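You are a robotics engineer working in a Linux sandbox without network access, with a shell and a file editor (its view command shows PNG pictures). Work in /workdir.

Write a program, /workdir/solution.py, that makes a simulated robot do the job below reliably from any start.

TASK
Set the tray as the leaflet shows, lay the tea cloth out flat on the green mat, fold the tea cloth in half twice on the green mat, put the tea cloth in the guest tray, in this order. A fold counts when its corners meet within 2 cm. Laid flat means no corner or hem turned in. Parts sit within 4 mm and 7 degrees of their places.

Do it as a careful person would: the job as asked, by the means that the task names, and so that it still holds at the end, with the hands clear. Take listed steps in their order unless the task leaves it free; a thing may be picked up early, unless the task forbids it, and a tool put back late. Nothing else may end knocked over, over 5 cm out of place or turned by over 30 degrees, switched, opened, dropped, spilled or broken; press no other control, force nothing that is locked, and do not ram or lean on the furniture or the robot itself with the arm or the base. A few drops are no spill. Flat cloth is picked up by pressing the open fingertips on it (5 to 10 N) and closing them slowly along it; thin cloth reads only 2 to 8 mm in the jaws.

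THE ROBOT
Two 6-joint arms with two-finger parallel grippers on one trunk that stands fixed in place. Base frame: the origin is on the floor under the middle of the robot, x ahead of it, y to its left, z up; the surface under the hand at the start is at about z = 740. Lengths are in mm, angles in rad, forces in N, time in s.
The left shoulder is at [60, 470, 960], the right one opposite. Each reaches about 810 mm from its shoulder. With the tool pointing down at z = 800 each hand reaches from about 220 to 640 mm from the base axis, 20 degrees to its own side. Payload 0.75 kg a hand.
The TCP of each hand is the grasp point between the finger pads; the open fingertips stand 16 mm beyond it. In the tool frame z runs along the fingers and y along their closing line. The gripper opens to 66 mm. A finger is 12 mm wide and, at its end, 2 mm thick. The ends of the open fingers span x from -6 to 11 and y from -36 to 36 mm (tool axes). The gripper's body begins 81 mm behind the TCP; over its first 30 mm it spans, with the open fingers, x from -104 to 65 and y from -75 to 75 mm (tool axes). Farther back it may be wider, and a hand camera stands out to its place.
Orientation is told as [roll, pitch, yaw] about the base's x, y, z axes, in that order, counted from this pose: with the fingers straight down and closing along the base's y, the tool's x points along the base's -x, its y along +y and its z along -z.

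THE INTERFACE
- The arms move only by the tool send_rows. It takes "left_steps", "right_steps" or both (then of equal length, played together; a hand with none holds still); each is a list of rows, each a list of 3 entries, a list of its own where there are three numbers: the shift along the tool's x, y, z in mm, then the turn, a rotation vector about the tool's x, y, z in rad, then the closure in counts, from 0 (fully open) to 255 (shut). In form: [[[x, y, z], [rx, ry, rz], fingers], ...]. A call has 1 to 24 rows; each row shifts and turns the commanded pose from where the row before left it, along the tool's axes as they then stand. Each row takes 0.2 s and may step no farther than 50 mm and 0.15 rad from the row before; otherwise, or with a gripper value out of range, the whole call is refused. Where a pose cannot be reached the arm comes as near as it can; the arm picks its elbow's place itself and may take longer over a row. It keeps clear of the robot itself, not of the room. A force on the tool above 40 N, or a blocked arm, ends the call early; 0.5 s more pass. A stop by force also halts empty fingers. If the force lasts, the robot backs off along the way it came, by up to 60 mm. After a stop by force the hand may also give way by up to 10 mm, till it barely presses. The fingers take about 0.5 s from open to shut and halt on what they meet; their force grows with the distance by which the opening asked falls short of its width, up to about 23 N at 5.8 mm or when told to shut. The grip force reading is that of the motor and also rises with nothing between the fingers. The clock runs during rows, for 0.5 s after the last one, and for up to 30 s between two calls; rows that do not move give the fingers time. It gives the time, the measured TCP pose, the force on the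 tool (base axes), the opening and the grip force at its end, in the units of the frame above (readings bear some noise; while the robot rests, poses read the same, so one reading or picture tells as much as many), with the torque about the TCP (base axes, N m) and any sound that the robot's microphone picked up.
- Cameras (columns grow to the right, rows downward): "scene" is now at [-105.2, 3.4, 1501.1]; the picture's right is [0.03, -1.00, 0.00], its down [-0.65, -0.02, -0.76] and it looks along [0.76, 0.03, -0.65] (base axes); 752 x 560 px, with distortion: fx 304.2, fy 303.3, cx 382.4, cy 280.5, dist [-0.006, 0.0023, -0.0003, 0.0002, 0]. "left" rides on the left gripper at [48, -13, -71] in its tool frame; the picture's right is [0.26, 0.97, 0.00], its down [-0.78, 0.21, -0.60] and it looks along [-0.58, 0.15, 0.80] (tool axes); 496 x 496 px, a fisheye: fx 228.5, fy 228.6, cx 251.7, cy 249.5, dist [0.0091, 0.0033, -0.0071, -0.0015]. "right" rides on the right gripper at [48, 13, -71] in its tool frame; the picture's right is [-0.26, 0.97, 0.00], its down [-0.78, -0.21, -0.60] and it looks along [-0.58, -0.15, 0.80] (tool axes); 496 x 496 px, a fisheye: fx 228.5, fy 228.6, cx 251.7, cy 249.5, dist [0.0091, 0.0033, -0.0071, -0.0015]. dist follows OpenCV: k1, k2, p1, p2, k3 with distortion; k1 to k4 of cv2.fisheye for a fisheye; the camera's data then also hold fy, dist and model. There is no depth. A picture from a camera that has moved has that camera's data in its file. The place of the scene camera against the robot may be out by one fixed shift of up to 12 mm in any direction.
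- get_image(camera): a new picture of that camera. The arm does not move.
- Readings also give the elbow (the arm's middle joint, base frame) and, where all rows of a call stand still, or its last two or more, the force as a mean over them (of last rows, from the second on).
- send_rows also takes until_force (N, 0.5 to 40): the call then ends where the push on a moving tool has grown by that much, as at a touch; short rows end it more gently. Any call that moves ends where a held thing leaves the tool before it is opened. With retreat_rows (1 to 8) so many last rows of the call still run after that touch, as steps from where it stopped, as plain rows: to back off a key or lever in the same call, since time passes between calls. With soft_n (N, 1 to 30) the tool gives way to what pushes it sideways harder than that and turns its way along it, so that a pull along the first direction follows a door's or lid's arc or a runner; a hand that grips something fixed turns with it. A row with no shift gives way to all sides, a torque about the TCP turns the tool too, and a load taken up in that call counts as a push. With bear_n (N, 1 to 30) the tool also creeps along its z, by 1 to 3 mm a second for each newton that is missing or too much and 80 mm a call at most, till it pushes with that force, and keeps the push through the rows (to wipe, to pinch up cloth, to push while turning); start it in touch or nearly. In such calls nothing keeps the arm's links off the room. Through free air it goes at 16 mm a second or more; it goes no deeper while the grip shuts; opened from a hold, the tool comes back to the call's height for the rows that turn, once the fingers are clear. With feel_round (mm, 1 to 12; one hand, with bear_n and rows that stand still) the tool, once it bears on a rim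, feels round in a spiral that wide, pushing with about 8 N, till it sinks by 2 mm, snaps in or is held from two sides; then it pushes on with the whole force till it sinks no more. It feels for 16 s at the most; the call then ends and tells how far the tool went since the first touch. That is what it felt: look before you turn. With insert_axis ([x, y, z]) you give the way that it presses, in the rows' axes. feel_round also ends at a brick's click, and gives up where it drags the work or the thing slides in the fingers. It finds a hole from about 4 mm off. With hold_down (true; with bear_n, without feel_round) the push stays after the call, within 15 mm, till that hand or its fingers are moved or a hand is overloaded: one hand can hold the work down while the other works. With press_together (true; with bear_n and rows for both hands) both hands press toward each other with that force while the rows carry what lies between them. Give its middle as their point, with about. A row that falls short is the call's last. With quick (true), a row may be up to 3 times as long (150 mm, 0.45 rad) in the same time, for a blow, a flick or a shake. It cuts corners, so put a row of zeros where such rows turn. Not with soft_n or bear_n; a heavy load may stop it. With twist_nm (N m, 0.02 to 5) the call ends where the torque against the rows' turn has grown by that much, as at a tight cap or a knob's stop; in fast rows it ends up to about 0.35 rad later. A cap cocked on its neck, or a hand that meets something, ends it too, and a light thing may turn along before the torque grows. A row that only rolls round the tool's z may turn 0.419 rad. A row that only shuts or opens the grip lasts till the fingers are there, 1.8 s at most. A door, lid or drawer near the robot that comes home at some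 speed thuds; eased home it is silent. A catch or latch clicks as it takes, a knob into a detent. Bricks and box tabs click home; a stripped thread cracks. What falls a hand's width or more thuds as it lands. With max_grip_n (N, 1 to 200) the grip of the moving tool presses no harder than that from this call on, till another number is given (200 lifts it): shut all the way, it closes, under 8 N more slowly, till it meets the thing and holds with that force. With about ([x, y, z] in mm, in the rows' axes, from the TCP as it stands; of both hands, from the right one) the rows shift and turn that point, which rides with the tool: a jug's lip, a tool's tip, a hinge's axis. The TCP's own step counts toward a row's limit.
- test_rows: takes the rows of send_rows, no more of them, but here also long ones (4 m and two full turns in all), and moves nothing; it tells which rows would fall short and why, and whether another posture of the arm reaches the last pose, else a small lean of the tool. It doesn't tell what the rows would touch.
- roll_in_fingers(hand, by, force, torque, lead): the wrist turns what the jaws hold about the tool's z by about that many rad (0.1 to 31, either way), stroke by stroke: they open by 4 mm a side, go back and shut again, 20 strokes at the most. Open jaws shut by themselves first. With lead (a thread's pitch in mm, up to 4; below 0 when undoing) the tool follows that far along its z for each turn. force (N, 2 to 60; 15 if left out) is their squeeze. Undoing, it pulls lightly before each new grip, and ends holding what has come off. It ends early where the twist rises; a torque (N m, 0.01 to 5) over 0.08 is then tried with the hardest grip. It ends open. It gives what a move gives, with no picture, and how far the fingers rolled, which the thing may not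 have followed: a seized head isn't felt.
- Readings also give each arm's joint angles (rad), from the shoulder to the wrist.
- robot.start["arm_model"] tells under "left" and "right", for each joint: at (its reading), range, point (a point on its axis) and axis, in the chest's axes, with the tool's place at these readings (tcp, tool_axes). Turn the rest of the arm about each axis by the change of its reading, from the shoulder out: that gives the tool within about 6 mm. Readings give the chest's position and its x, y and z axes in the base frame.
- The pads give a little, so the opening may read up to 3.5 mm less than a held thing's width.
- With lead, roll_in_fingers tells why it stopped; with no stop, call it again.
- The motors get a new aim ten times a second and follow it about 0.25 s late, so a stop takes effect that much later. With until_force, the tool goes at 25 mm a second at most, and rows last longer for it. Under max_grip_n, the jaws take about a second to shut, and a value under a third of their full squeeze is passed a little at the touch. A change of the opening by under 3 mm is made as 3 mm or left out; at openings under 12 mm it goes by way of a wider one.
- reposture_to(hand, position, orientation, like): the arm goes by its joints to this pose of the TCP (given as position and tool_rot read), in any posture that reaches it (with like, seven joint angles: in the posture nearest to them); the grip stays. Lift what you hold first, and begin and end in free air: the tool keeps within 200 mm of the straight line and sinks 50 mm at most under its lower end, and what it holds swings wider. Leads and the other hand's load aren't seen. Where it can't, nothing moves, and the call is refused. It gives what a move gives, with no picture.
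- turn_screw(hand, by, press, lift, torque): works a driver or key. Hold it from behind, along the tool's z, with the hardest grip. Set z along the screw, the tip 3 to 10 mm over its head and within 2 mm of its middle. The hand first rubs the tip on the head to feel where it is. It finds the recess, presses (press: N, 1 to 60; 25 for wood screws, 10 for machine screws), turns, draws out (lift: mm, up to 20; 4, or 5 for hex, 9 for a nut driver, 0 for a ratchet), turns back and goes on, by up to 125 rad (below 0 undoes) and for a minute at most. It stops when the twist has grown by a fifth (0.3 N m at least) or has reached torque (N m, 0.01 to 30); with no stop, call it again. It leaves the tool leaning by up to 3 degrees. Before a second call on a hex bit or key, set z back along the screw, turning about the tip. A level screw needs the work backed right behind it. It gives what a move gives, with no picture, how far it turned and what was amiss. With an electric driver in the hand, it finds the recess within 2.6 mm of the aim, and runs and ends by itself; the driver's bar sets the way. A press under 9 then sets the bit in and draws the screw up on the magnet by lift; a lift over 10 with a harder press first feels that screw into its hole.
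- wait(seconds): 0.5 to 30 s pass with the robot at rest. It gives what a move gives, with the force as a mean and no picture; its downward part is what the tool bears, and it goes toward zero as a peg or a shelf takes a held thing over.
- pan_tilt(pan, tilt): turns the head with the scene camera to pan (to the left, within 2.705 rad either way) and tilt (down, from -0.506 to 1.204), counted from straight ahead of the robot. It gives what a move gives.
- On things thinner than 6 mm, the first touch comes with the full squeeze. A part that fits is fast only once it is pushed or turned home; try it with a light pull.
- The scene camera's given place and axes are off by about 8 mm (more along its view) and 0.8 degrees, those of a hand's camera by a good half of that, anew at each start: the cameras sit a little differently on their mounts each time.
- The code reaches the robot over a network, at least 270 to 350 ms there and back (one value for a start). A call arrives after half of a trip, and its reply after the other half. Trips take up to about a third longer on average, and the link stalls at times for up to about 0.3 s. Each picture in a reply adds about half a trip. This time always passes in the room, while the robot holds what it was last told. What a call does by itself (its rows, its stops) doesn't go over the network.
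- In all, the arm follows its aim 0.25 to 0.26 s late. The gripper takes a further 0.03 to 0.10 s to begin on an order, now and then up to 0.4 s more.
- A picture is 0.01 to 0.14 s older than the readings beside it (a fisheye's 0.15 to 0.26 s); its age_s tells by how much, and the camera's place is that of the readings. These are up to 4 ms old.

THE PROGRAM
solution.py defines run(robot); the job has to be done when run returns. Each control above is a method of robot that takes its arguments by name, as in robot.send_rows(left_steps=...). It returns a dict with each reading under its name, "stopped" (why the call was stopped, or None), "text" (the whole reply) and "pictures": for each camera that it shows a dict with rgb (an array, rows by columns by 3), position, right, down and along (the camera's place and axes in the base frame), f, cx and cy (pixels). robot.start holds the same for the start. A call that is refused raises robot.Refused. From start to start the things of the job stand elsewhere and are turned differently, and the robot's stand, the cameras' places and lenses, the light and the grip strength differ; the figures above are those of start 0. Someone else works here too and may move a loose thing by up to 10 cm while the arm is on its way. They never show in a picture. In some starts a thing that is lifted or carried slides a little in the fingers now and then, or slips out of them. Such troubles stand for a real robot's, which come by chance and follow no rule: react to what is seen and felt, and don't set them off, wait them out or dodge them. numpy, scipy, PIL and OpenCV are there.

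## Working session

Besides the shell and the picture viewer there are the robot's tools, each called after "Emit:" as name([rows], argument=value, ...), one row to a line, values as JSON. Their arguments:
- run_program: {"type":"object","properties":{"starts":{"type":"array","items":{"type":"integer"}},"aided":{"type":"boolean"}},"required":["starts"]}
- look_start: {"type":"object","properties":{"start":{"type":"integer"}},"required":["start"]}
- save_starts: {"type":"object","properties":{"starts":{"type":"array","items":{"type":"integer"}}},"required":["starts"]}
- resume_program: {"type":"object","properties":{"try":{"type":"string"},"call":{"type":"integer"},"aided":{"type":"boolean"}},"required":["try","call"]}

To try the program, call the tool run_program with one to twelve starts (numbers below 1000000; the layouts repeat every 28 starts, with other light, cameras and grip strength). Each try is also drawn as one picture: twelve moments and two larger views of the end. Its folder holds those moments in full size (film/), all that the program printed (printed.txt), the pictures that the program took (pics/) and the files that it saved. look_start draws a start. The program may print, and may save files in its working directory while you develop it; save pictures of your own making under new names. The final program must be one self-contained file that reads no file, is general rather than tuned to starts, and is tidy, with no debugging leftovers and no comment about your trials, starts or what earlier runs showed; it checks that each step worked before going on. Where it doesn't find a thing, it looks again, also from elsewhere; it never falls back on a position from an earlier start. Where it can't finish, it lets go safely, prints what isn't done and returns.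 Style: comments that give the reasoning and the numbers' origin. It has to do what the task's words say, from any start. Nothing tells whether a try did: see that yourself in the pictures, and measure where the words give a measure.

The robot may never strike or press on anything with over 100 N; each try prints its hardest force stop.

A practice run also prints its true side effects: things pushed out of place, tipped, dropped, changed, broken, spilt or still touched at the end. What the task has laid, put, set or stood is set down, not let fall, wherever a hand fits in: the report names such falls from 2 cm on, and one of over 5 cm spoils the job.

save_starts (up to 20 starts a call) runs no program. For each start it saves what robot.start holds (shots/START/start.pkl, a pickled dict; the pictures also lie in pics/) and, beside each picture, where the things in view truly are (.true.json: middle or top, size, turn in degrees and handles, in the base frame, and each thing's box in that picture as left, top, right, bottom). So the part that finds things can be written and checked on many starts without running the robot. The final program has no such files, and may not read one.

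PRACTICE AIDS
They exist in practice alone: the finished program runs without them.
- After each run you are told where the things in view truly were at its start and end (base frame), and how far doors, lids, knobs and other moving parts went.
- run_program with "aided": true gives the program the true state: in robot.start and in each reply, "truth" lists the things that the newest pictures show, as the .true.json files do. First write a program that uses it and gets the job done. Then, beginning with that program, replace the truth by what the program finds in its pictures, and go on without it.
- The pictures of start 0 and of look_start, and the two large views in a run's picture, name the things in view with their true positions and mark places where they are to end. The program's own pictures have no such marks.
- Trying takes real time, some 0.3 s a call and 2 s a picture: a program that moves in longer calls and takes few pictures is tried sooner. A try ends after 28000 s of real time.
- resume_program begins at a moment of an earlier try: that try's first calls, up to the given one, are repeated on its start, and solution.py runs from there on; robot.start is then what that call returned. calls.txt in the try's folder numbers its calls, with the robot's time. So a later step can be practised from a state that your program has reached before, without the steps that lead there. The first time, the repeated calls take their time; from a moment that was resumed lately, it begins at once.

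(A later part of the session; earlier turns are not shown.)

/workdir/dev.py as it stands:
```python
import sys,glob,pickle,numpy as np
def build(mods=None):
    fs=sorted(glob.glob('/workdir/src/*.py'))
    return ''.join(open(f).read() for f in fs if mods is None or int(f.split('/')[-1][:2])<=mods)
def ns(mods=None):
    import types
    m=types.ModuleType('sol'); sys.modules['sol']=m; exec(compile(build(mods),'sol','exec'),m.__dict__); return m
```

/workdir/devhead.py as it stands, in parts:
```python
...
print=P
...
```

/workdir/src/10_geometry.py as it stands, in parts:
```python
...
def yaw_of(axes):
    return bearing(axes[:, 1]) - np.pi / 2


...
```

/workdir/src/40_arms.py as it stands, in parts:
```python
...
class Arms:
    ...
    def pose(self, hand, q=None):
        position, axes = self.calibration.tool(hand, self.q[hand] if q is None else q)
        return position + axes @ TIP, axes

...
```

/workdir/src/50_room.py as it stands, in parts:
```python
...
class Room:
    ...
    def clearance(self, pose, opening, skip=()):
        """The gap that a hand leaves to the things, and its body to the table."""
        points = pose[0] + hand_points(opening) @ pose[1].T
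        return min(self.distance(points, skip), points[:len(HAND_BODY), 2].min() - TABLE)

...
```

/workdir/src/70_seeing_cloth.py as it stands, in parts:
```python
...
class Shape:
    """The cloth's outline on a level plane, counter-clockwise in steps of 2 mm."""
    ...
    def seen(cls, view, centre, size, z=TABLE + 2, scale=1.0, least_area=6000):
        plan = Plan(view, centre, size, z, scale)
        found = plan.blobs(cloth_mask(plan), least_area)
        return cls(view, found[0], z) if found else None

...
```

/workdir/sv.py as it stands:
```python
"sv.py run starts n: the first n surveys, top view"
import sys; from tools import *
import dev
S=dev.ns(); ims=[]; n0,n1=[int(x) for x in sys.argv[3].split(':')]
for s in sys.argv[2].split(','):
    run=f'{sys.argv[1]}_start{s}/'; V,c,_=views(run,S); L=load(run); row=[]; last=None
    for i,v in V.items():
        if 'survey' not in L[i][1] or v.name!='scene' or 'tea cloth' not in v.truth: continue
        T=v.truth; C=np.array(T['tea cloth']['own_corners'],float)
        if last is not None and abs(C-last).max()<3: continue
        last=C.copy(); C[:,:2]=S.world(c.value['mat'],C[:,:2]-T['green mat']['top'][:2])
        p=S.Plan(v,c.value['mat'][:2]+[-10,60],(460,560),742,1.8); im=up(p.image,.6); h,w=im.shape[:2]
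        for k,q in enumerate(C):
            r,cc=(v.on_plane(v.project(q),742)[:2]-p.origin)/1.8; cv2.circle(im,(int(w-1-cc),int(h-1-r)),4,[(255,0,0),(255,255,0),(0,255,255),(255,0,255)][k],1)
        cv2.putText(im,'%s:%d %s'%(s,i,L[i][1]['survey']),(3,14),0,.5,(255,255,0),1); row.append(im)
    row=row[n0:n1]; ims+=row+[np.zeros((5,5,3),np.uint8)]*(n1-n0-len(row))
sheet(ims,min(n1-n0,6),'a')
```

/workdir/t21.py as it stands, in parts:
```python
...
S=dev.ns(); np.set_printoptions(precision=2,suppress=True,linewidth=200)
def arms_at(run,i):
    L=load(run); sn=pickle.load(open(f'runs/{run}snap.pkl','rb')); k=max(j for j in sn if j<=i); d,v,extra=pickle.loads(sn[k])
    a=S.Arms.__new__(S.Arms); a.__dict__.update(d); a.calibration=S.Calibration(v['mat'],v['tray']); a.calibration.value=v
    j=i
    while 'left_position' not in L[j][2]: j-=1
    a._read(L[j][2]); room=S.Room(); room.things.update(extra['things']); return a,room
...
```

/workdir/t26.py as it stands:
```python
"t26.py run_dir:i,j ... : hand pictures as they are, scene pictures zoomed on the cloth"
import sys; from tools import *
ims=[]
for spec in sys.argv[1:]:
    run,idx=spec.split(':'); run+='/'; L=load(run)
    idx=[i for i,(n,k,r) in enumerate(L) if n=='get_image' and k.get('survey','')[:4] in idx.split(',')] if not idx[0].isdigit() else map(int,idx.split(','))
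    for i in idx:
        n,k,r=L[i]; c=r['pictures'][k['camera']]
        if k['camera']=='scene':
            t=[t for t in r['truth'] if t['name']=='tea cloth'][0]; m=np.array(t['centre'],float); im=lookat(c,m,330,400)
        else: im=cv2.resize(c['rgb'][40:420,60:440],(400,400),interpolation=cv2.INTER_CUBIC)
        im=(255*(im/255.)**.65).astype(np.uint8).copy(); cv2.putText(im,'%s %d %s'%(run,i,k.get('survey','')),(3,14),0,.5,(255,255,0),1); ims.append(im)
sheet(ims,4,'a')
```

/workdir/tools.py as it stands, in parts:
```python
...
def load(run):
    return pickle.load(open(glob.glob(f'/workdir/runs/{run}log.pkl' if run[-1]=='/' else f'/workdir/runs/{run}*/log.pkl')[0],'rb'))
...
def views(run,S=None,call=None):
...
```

View /workdir/v/a.png

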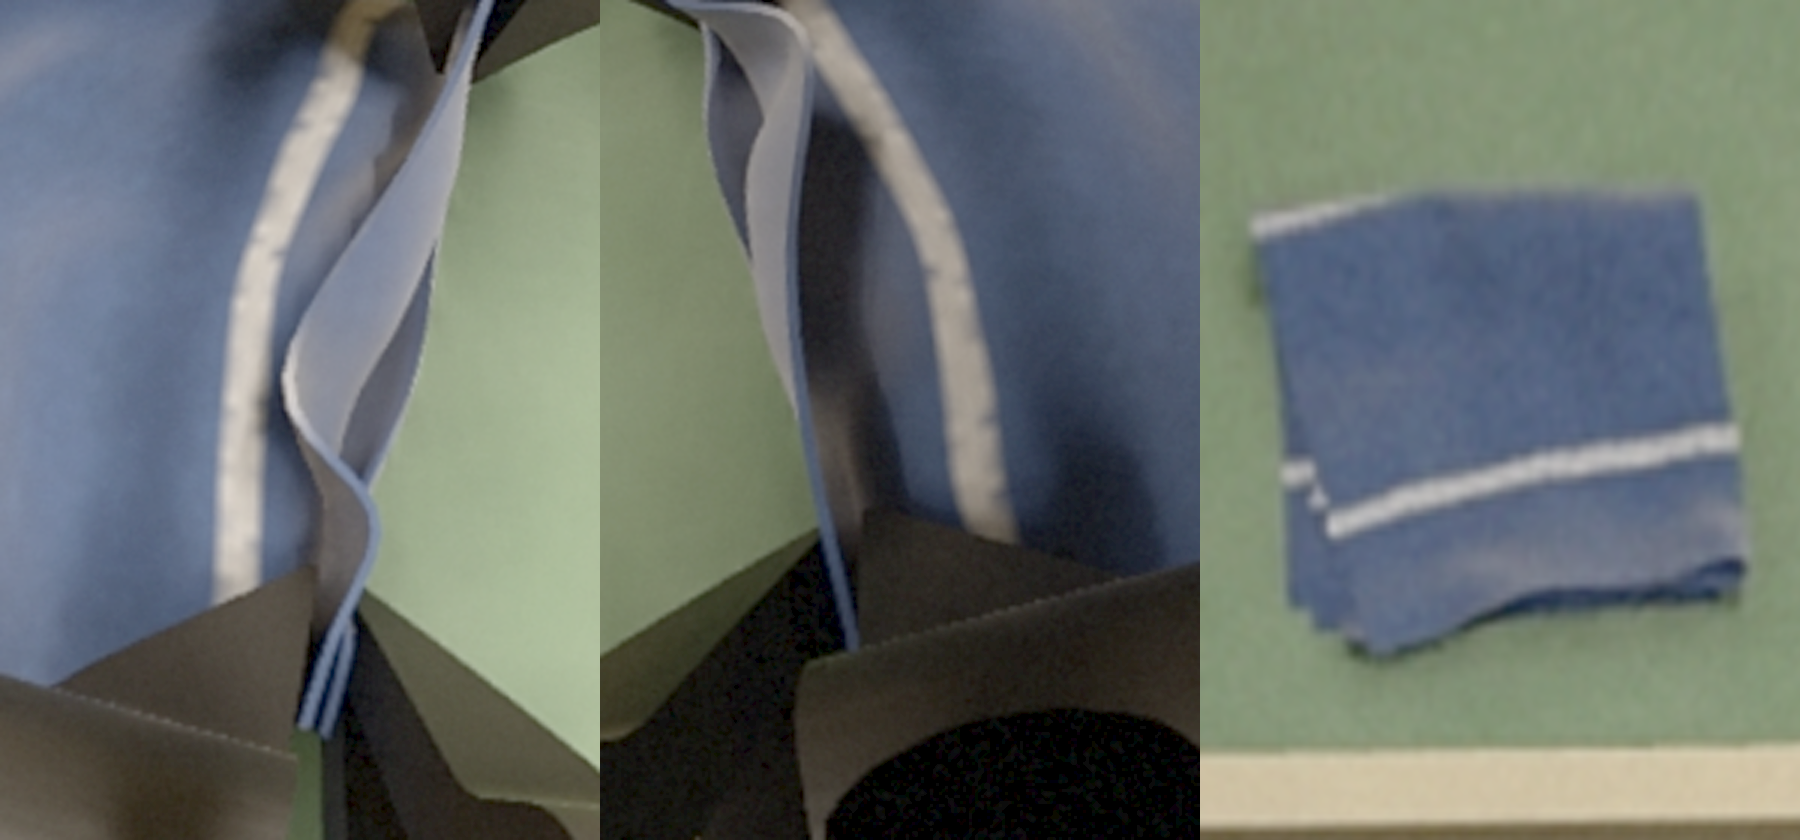

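```bash
cd /workdir; python3 sm.py 085 2,8,16,17 | cut -c1-900; python3 sv.py 085 2,8,16,17 1:7
```

```text
085_start2 .32 .32 B .48 D .68 HTT .80 HTT .76 HTT R(r of the tea cloth is not where it was@121) .76 HTT .80/L13.1 s .81/L8.6 s .78 HTT .76 HTT .83 HTT .76 HTT .77 !!if J.arms.reply['time']>globals().get('LIMIT',1e9): raise TimeoutError !!TimeoutError real 1043.36
085_start8 .32 .32 B .46 D .45 HTT .48 HTF R( can't reach where the cloth has to go@116) .49 HTT .65 HTF .52 HTT .62 HFT .85/L6.0 s .88/L4.9 s .89/L4.6 s .95/L2.4 s .96/L2.6 s .95/L2.3 D .77 !!if J.arms.reply['time']>globals().get('LIMIT',1e9): raise TimeoutError !!TimeoutError real 1004.86
085_start16 .32 .32 B .48 HTT .44 D .45 D R(ht hand): the held thing left the tool@103) .46 D .43 HTT R( can't reach where the cloth has to go@147) .38 D .49 D .45 D .43 D .46 HTT R(r of the tea cloth is not where it was@232) .46 D R(st would have to spin round on the way@237) .46 HTT R( can't reach where the cloth has to go@258) .39 !!if J.arms.reply['time']>globals().get('LIMIT',1e9): raise TimeoutError !!TimeoutError real 1071.41
085_start17 .32 .32 B .49 HTT .79 HFT .86 HTT .86 HTT .96 HTT R(st would have to spin round on the way@171) R(st would have to spin round on the way@173) R(st would have to spin round on the way@175) R(st would have to spin round on the way@177) R(st would have to spin round on the way@179) R(st would have to spin round on the way@181) R(st would have to spin round on the way@183) R(st would have to spin round on the way@185) R(st would have to spin round on the way@187) R(st would have to spin round on the way@189) R(st would have to spin round on the way@191) R(st would have to spin round on the way@193) .89 .89/L4.8 s R(the hands would touch each other@203) .89/L4.8 s R(the hands would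 touch each other@207) .89/L4.8 s R(the hands would touch each other@211) .89 HTT .90/L3.9 s .95/L2.3 s .94/L2.5 !!if J.arms.reply['time']>globals().get('LIMIT',1e9): raise TimeoutError !!TimeoutError re
```

View /workdir/v/a.png

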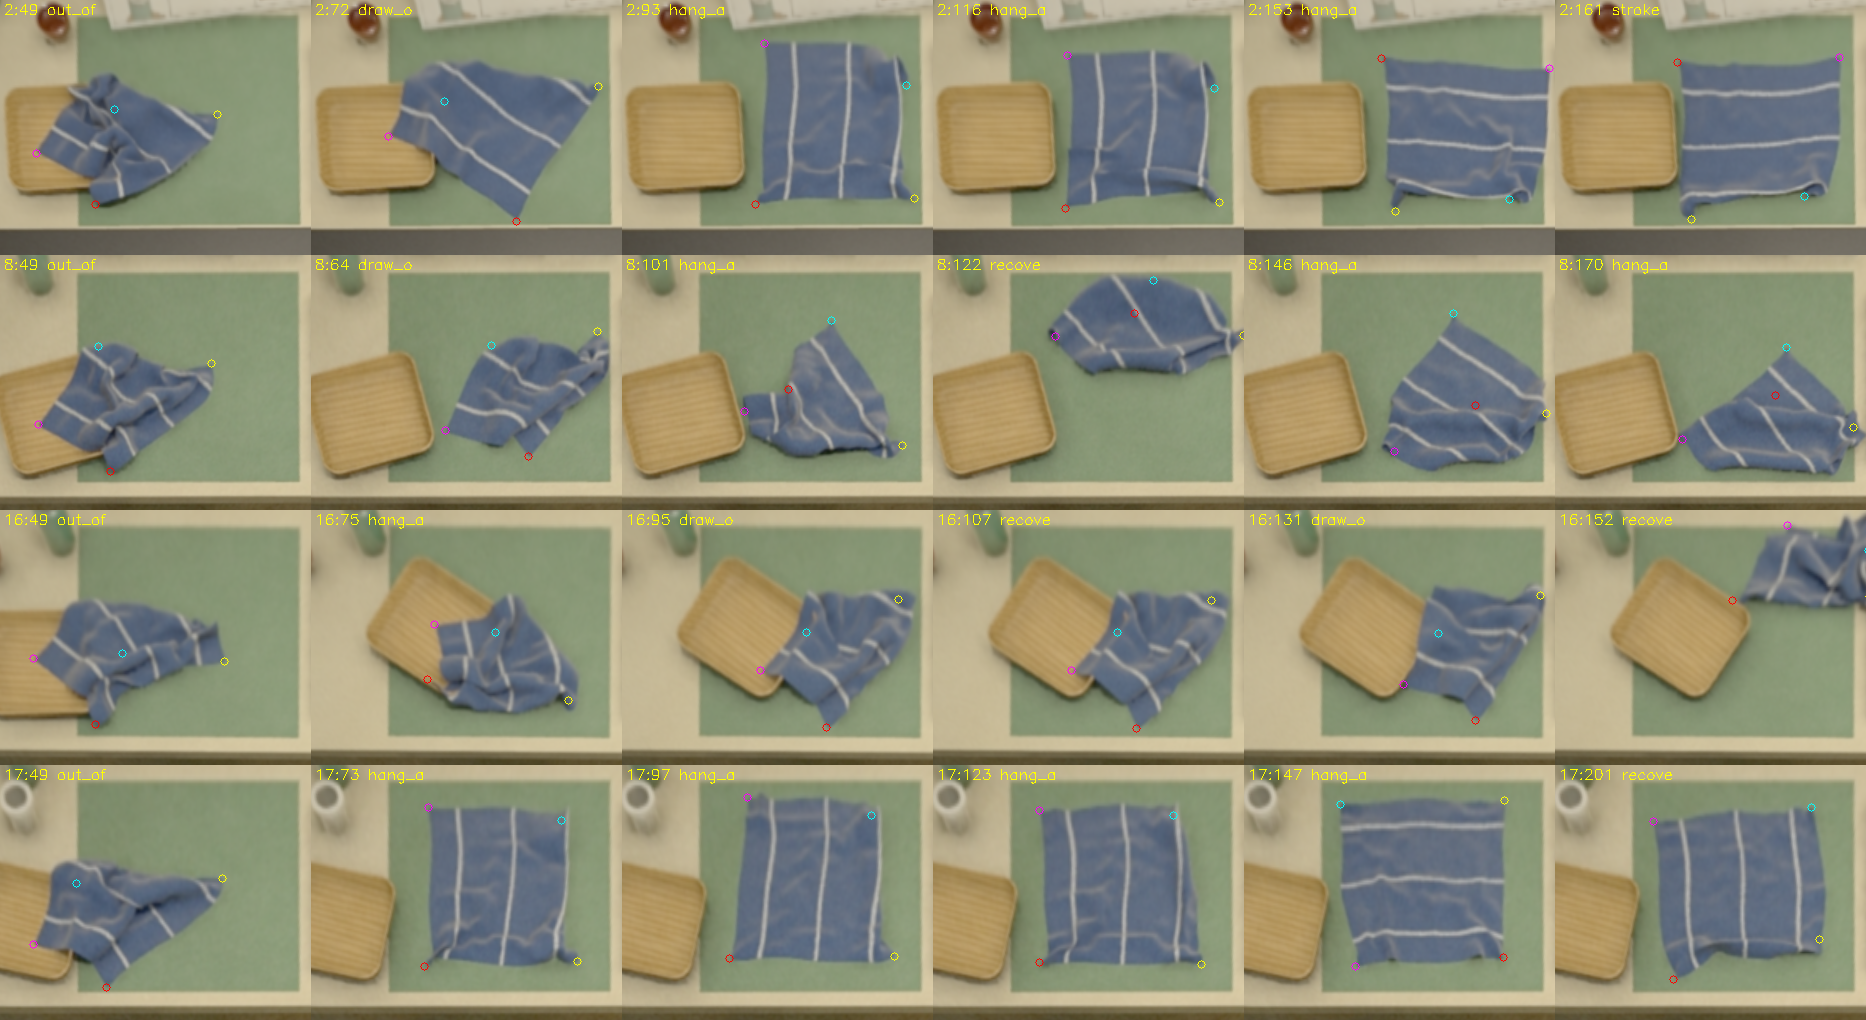

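```bash
cd /workdir; sed -n 1,30p runs/085_start16/out.txt | cut -c1-220; ls runs/085_start16/film | head -20
```

```text
[28] layout 16 t 39.10
[30] SURVEY in t 46 area 0.28 box 163 183 0.32 791.00 [[310, 364, 750], [322, 195, 749], [457, 200, 745], [465, 377, 745]] [169, 177, 156, 135, 220, 231]
[30] SNAP
[32] SURVEY in t 48 area 0.28 box 163 182 0.32 791.00 [[310, 364, 750], [322, 195, 749], [457, 200, 745], [465, 377, 745]] [169, 177, 156, 135, 220, 231]
[32] SNAP
[32] > out_of_basket
[39] press ('l', 'x 0.3 y 1.3 z 1.0 roll 0.0 tilt 0 F 9 up 1')
[42] pinched [2.5]
[45] press ('l', 'x -1.9 y 0.8 z 3.6 roll 0.5 tilt 18 F 4 up -2')
[49] SURVEY out_of_basket t 101 area 0.46 box 218 316 0.48 793.00 [[286, 191, 756], [411, -37, 742], [421, 147, 744], [409, 306, 745]] [260, 159, 168, 184, 142, 343]
[49] SNAP
[49] > hang_and_lay True True {'left': [296.0, 187.0], 'right': [410.0, -44.0]}
[62] pinched [6.3, 2.1]
[75] SURVEY hang_and_lay t 164 area 0.40 box 212 249 0.44 787.00 [[356, 151, 772], [342, -97, 741], [463, 36, 741], [471, 145, 746]] [248, 109, 115, 180, 157, 274]
[75] SNAP
[75] > draw_out True
[83] pinched [2.9]
[95] SURVEY draw_out t 214 area 0.43 box 281 196 0.45 780.00 [[291, -3, 741], [524, -130, 741], [463, 36, 741], [389, 117, 746]] [265, 110, 155, 177, 176, 281]
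[95] SNAP
[95] > draw_out True
[103] STOP stopped in row 5 (right hand): the held thing left the tool; the commanded pose is now the measured one
[103] > recover a move was stopped in row 5 (right hand): the held thing left the tool
[103] trying again: a move was stopped in row 5 (right hand): the held thing left the tool
[107] SURVEY recover t 250 area 0.43 box 283 196 0.46 779.00 [[290, -1, 741], [522, -133, 741], [463, 36, 741], [389, 117, 746]] [267, 110, 154, 179, 177, 283]
[107] SNAP
[107] > draw_out True
[115] pinched [0.0]
[123] pinched [4.2]
[131] SURVEY draw_out t 309 area 0.42 box 260 201 0.43 777.00 [[305, -50, 741], [528, -164, 746], [461, 18, 741], [360, 78, 753]] [250, 117, 139, 194, 170, 295]
[131] SNAP
00_0s.png
01_29s.png
02_54s.png
03_102s.png
04_138s.png
05_196s.png
06_264s.png
07_365s.png
08_480s.png
09_544s.png
10_587s.png
11_643s.png
```

```bash
cd /workdir && python3 sm.py 085 9,14,18,21,26 | cut -c1-260;  python3 sm.py 084 | cut -c1-300; python3 sv.py 085 9,14,18,21,26 0:6
```

```text
085_start9 .33 .33 B .55 HTT .92/L4.7 s .95/L3.0 s .98/L1.6 s 1.00/L1.0 F1 .52[5,6]@131 F2 R( corners could not be gripped together@168) .52 no-strip .52 HTT .34 HFT .41 HTF .59 HFT .88/L5.2 !!if J.arms.reply['time']>globals().get('LIMIT',1e9): raise TimeoutEr
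085_start14 .32 .32 B .65 HTT .93/L3.5 s 1.00/L0.8 F1 .52[3,6]@113 F2 R( corners could not be gripped together@141) .48 no-strip .48 HTT .37 HTT .35 HFT .40 HTT .37 HFT .40 !!if J.arms.reply['time']>globals().get('LIMIT',1e9): raise TimeoutError !!TimeoutError
085_start18 .32 .32 B .66 HTT .82 HTT .95/L2.3 s R(the hands would touch each other@96) .95/L2.3 s .96/L1.6 s 1.00/L1.0 s 1.00/L0.8 F1 .52[3,7]@150 slide_for_pick s .51 F2 R( corners could not be gripped together@194) .50 no-strip .50 HFT .44 HTT .49 HFT .35 !
085_start21 .32 .32 B .48 HTT .85 HTT .89/L4.9 s .98/L1.4 s 1.00/L0.6 F1 .52[1,7]@137 slide_for_pick s .52 F2 .27[2,21,27,33,35,25]@184 no-strip T .29[2,37,29,41,43,27] no-packet no-strip .29[2,37,29,41,43,27] D .38 D .47 HFT .49 !!if J.arms.reply['time']>glob
085_start26 .32 .32 B .67 HTT .88 HTT .97/L1.5 s 1.00/L0.8 F1 .53[4,5]@146 F2 .28[3,25,15,13,10,12]@183 no-strip T .30[5,24,76,54,59,71] no-packet no-strip .30[5,24,76,54,59,71] D .30 D .30 HFF .28 HTF .27 !!if J.arms.reply['time']>globals().get('LIMIT',1e9): 
084_start1 .32 .32 B .55 HTT .83/L7.1 s .88/L4.9 s .93/L3.2 s .96/L1.8 s .97/L1.7 s .97/L1.6 s .97/L1.5 HTT .92/L3.1 s .98/L0.8 F1 .52[8,38]@173 !!if J.arms.reply['time']>globals().get('LIMIT',1e9): raise TimeoutError !!TimeoutError real 806.00
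084_start9 .33 .33 B .60 HTT .68 HTT .62 HTT .59 HTT .54 HTF .48 !!if J.arms.reply['time']>globals().get('LIMIT',1e9): raise TimeoutError !!TimeoutError real 1230.74
084_start14 .32 .32 B .55 HTT .83 HTT .83 HTT .97/L1.6 s 1.00/L0.3 F1 .51[16,18]@137 F2 .27[6,0,7,5,7,5]@173 !!if J.arms.reply['time']>globals().get('LIMIT',1e9): raise TimeoutError !!TimeoutError real 1061.16
084_start17 .32 .32 B .58 HTT .89 HTT .97/L1.5 s 1.00/L0.2 F1 .18[16,22]@119 no-strip .17[16,23]@121 D R(r of the tea cloth is not where it was@124) R(the tea cloth is not to be seen@128) R(the tea cloth is not to be seen@132) R(the tea cloth is not to be seen@136) R(the tea cloth is not to be seen@
084_start18 .32 .32 B .59 HTT R(ht hand): the held thing left the tool@61) .57 HTT R( can't be lifted from where it is held@89) .55 HFT .53 HTT .85 HTT .86 HTT R( can't be lifted from where it is held@173) .64 !!if J.arms.reply['time']>globals().get('LIMIT',1e9): raise TimeoutError !!TimeoutError re
084_start21 .32 .32 B .46 HTT .52 HTT R( can't be lifted from where it is held@86) .50 HTT .43 HTT .43 HTT .42 HFF .44 !!if J.arms.reply['time']>globals().get('LIMIT',1e9): raise TimeoutError !!TimeoutError real 1239.39
084_start28 relay take carry seat take carry seat take R(6 a finger has met the drip bowl's rim@96) seat take carry seat take carry seat take R(3 a finger has met the drip bowl's rim@174) seat take R(8 a finger has met the drip bowl's rim@187) seat take R(3 a finger has met the drip bowl's rim@201) 
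084_start31 relay take R( the drip bowl is not in the left hand@42) !!raise Trouble("the %s is not in the %s hand" % (part.name, hand)) !!<run_path>.Trouble: the drip bowl is not in the left hand real 93.22
084_start38 relay take carry R( the drip bowl is not in the left hand@50) !!raise Trouble("the %s is not in the %s hand" % (part.name, hand)) !!<run_path>.Trouble: the drip bowl is not in the left hand real 135.09
084_start39 relay take R(left hand can't reach [741. 333. 747.]@38) relay take carry seat take carry seat take carry seat take carry seat take carry seat take carry seat take carry !!raise Trouble("the %s is not in its place" % part.name) !!<run_path>.Trouble: the drip bowl is not in its place real 
084_start43 .32 .32 B .49 HTT .49 HFF .65 HTT .88/L5.2 s .94/L3.2 s .95/L2.5 s .99/L0.9 F1 .50[20,41]@167 !!if J.arms.reply['time']>globals().get('LIMIT',1e9): raise TimeoutError !!TimeoutError real 934.72
084_start51 relay take carry seat take carry seat take R(7 a finger has met the drip bowl's rim@99) seat take R(8 a finger has met the drip bowl's rim@112) seat take R(2 a finger has met the drip bowl's rim@127) seat take R(7 a finger has met the drip bowl's rim@144) seat take R(3 a finger has met t
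```

View /workdir/v/a.png

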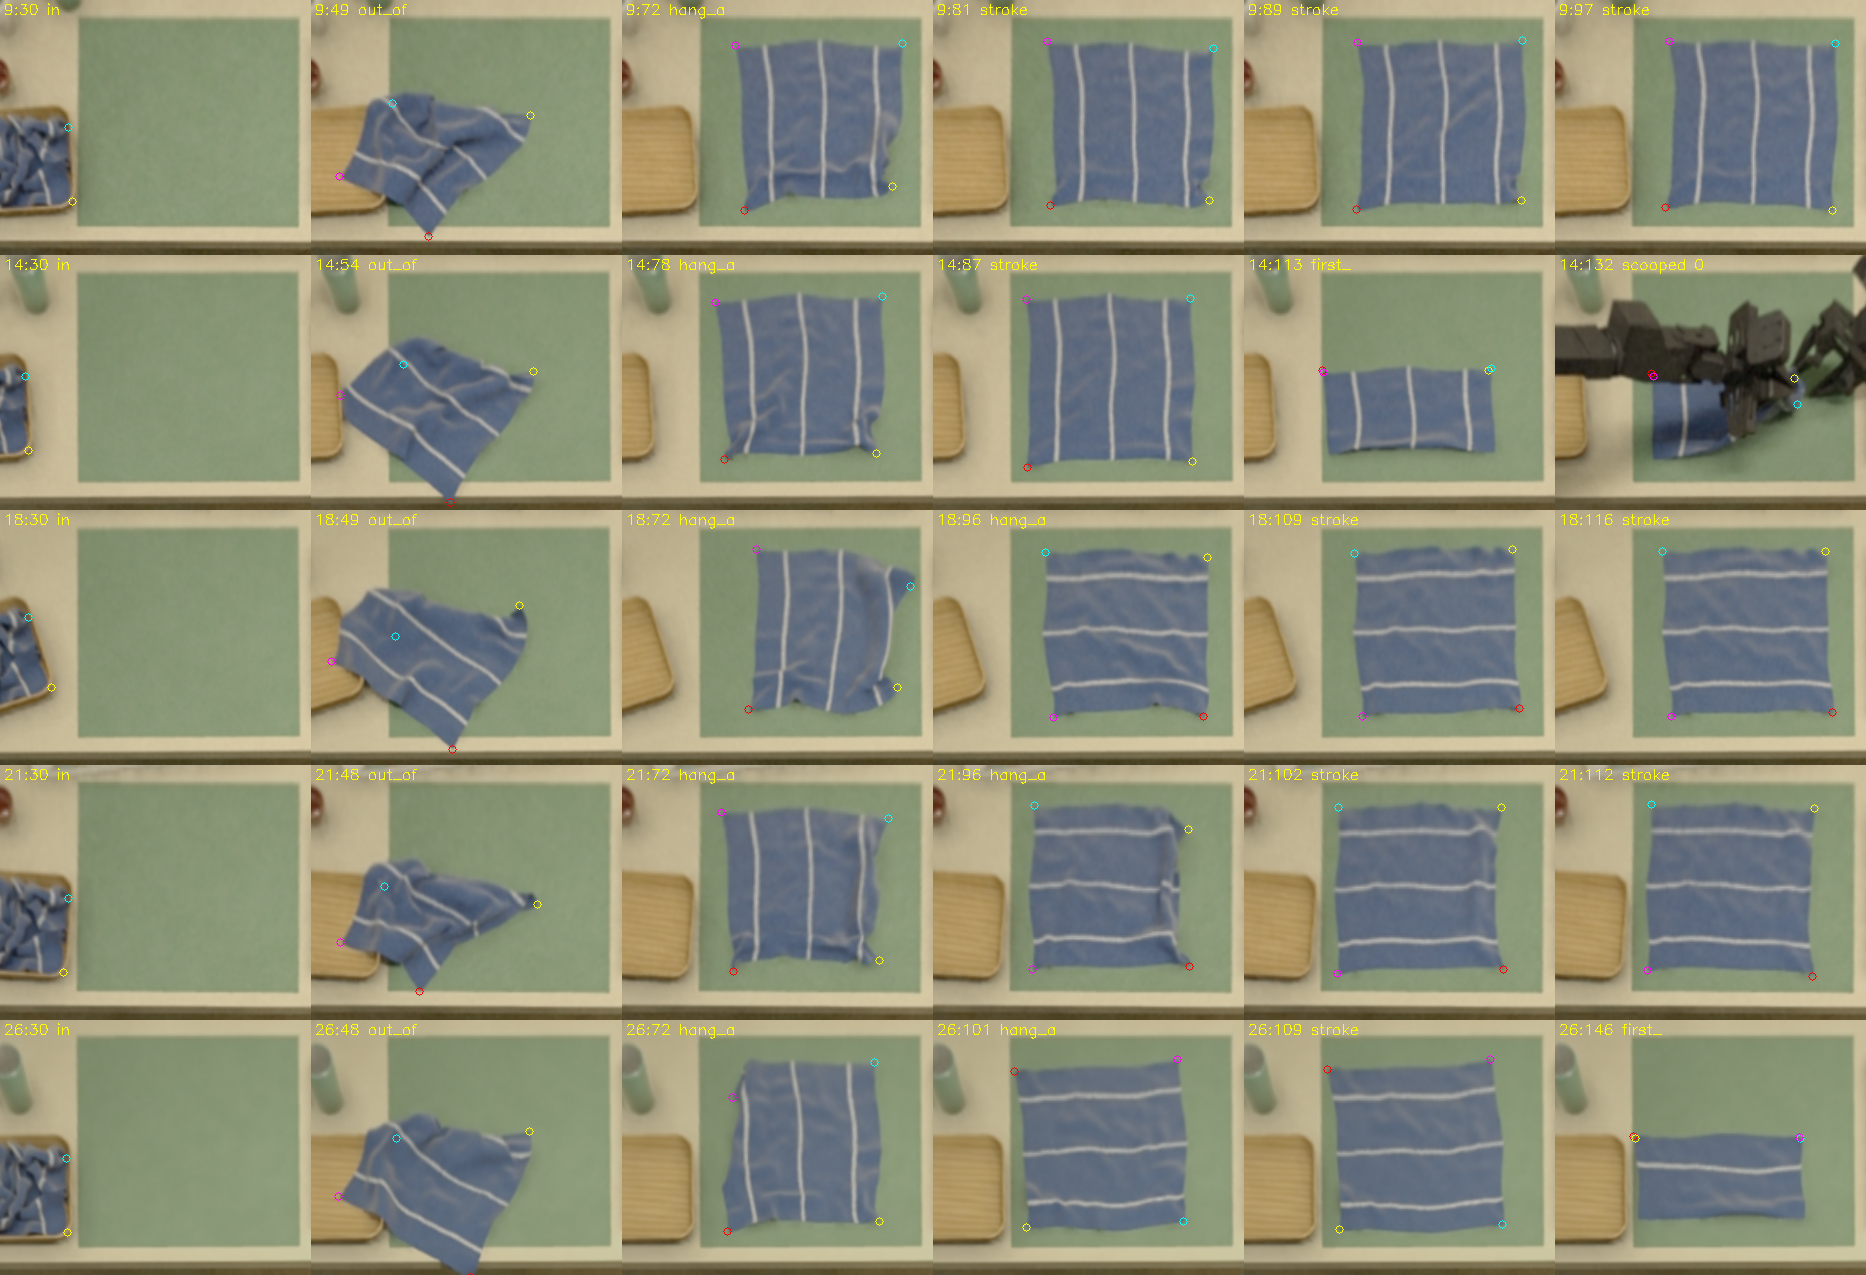

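```bash
cd /workdir && cat > t27.py <<'E'
from t21 import *
for run,i in (('085_start16/',32),('085_start16/',49),('085_start16/',75)):
    a,room=arms_at(run,i); print(i,room.things.get('basket')); L=load(run); print([t for t in L[i][2]['truth'] if 'basket' in t['name']])
run='085_start16/'; L=load(run)
for i in range(50,76):
    n,k,r=L[i]
    if 'left_position' in r:
        a,room=arms_at(run,i); p=a.pose('left'); print(i,p[0],round(S.yaw_of(p[1]),2),a.opening['left'],round(room.clearance(p,42.)),a.force['left'],[(t['centre'],t['yaw']) for t in r.get('truth') or [] if 'basket' in t['name']])
V,c,_=views('085_start17/',S)
for i in (147,201):
    sh=S.Shape.seen(V[i],c.value['mat'][:2],(560,1300)); print(i,sh.area/9e4,[(k.tip.round().tolist(),round(k.angle,2),k.striped,round(k.blunt)) for k in sh.corners],sh.place,sh.size)
E
python3 t27.py; python3 t26.py 085_start16:$(python3 -c "
from tools import *
L=load('085_start16/'); print(','.join(str(i) for i,(n,k,r) in enumerate(L) if n=='get_image' and 30<i<76))"); grep -n "17[0-9]\]\|14[7-9]\]\|1[56][0-9]\]" runs/085_start17/out.txt | cut -c1-200 | head -20
```

```text
32 (array([391.19, 283.57,   0.03]), array([69.69, 75.78]), 770.0, 25.0)
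[]
49 (array([391.27, 295.31,   0.03]), array([75., 65.]), 770.0, 25.0)
[{'name': 'bamboo basket', 'centre': [390.0, 286.0, 755.0], 'size': [200.0, 180.0, 30.0], 'yaw': -88.0, 'tilt': 0, 'foot_top_z': [740.0, 770.0]}]
75 (array([465.76, 152.91,  -0.55]), array([75., 65.]), 770.0, 25.0)
[]
50 [328.91 187.34 816.83] 1.42 65.7 44 [-1.   2.9  1.3] [([390.0, 286.0, 755.0], -88.0)]
51 [329.01 187.03 816.83] 1.42 65.7 44 [-1.3   2.7   0.67] [([390.0, 286.0, 755.0], -88.0)]
54 [315.3  191.25 773.43] 1.41 41.8 5 [ 2.5 -2.  -1.5] [([390.0, 286.0, 755.0], -88.0)]
55 [319.5 189.5 749.6] 1.42 41.4 4 [-1.   1.1 18.6] [([392.0, 232.0, 825.0], -88.0)]
56 [320.04 189.5  749.6 ] 1.42 41.8 4 [-0.3 -1.  15. ] [([392.0, 232.0, 825.0], -88.0)]
57 [320.04 189.5  749.6 ] 1.42 41.8 4 [ 0.6 -0.6 12.6] [([392.0, 232.0, 826.0], -88.0)]
58 [319.81 191.2  750.18] 1.43 41.6 3 [ 1.2 -1.1 10.3] [([392.0, 239.0, 822.0], -88.0)]
59 [320.11 192.03 750.37] 1.43 41.6 2 [ 0.4 -0.3  9.3] [([392.0, 245.0, 819.0], -88.0)]
60 [317.97 193.02 749.04] 1.42 15.5 2 [ 1.  -0.2  1.5] [([390.0, 272.0, 755.0], -84.0)]
61 [319.75 195.51 749.74] 1.47 9.4 -1 [-0.32  1.27  4.11] [([399.0, 266.0, 757.0], -89.0)]
62 [322.1  193.03 765.84] 1.47 6.3 1 [0.7 1.4 1.2] [([407.0, 256.0, 765.0], -94.0)]
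63 [ 492.41  113.4  1022.71] 0.93 4.6 196 [-1.6  2.6 -2. ] [([596.0, 120.0, 1013.0], -127.0)]
64 [654.63 126.48 996.44] 0.96 4.6 80 [-1.5  0.9 -0.9] [([751.0, 146.0, 1031.0], -124.0)]
65 [654.73 126.48 996.24] 0.96 4.6 80 [-1.14  0.42 -1.06] [([752.0, 146.0, 1031.0], -124.0)]
66 [464.19 127.69 905.53] 0.97 4.8 134 [ 4.1 -4.8 -1.1] [([565.0, 142.0, 885.0], -124.0)]
67 [345.23 127.54 756.56] 1.02 7.1 40 [2.3 0.2 5.2] [([449.0, 141.0, 759.0], -122.0)]
68 [347.08 125.34 748.92] 1.01 8.6 39 [-5.5  6.5 18.5] [([451.0, 139.0, 755.0], -123.0)]
69 [347.3  125.12 749.03] 1.01 8.6 39 [-2.8  3.4 13.2] [([451.0, 138.0, 755.0], -123.0)]
70 [347.5  124.92 749.14] 1.01 8.6 39 [-2.2  2.4  9.7] [([452.0, 138.0, 755.0], -123.0)]
71 [348.01 125.41 749.04] 1.01 8.6 39 [-0.7  0.5  5.2] [([452.0, 138.0, 755.0], -123.0)]
72 [345.82 127.97 747.65] 0.98 49.4 36 [-0.6  0.4  6.6] [([451.0, 139.0, 756.0], -123.0)]
73 [331.91 113.13 808.4 ] 0.94 49.6 61 [ 0.7  1.2 -1.3] [([451.0, 139.0, 756.0], -123.0)]
74 [290.1  639.26 982.95] 0.0 49.6 138 [-1.7 -2.  -1.3] []
147 0.9147609532258234 [([334.0, -146.0], np.float64(1.46), 1, 4), ([617.0, -153.0], np.float64(1.54), -1, 4), ([616.0, 144.0], np.float64(1.57), 1, 4), ([571.0, 144.0], np.float64(1.38), 0, 5), ([568.0, 141.0], np.float64(1.74), 0, 2), ([320.0, 114.0], np.float64(1.36), -1, 4)] [473.77  -4.28   0.  ] [303.93 296.02]
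201 0.8538650374903217 [([340.0, 1.0], np.float64(1.62), 0, 2), ([343.0, -162.0], np.float64(1.36), -1, 4), ([602.0, -148.0], np.float64(2.0), 1, 1), ([589.0, 78.0], np.float64(2.56), 0, 1), ([588.0, 106.0], np.float64(2.33), 0, 1), ([582.0, 139.0], np.float64(1.64), -1, 3), ([298.0, 96.0], np.float64(1.58), 1, 4)] [462.5  -15.79   0.15] [284.71 307.81]
28:[147] SURVEY hang_and_lay t 355 area 0.91 box 303 296 0.96 758.00 [[326, -145, 758], [619, -151, 741], [601, 143, 752], [319, 117, 742]] [293, 283, 262, 295, 398, 402]
29:[147] SNAP
30:[147] > hang_and_lay True True {'left': [334.0, -146.0], 'right': [617.0, -153.0]}
31:[161] pinched [2.1, 2.1]
32:[171] > recover a wrist would have to spin round on the way
33:[171] trying again: a wrist would have to spin round on the way
34:[173] > recover a wrist would have to spin round on the way
35:[173] trying again: a wrist would have to spin round on the way
36:[175] > recover a wrist would have to spin round on the way
37:[175] trying again: a wrist would have to spin round on the way
38:[177] > recover a wrist would have to spin round on the way
39:[177] trying again: a wrist would have to spin round on the way
40:[179] > recover a wrist would have to spin round on the way
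41:[179] trying again: a wrist would have to spin round on the way
```

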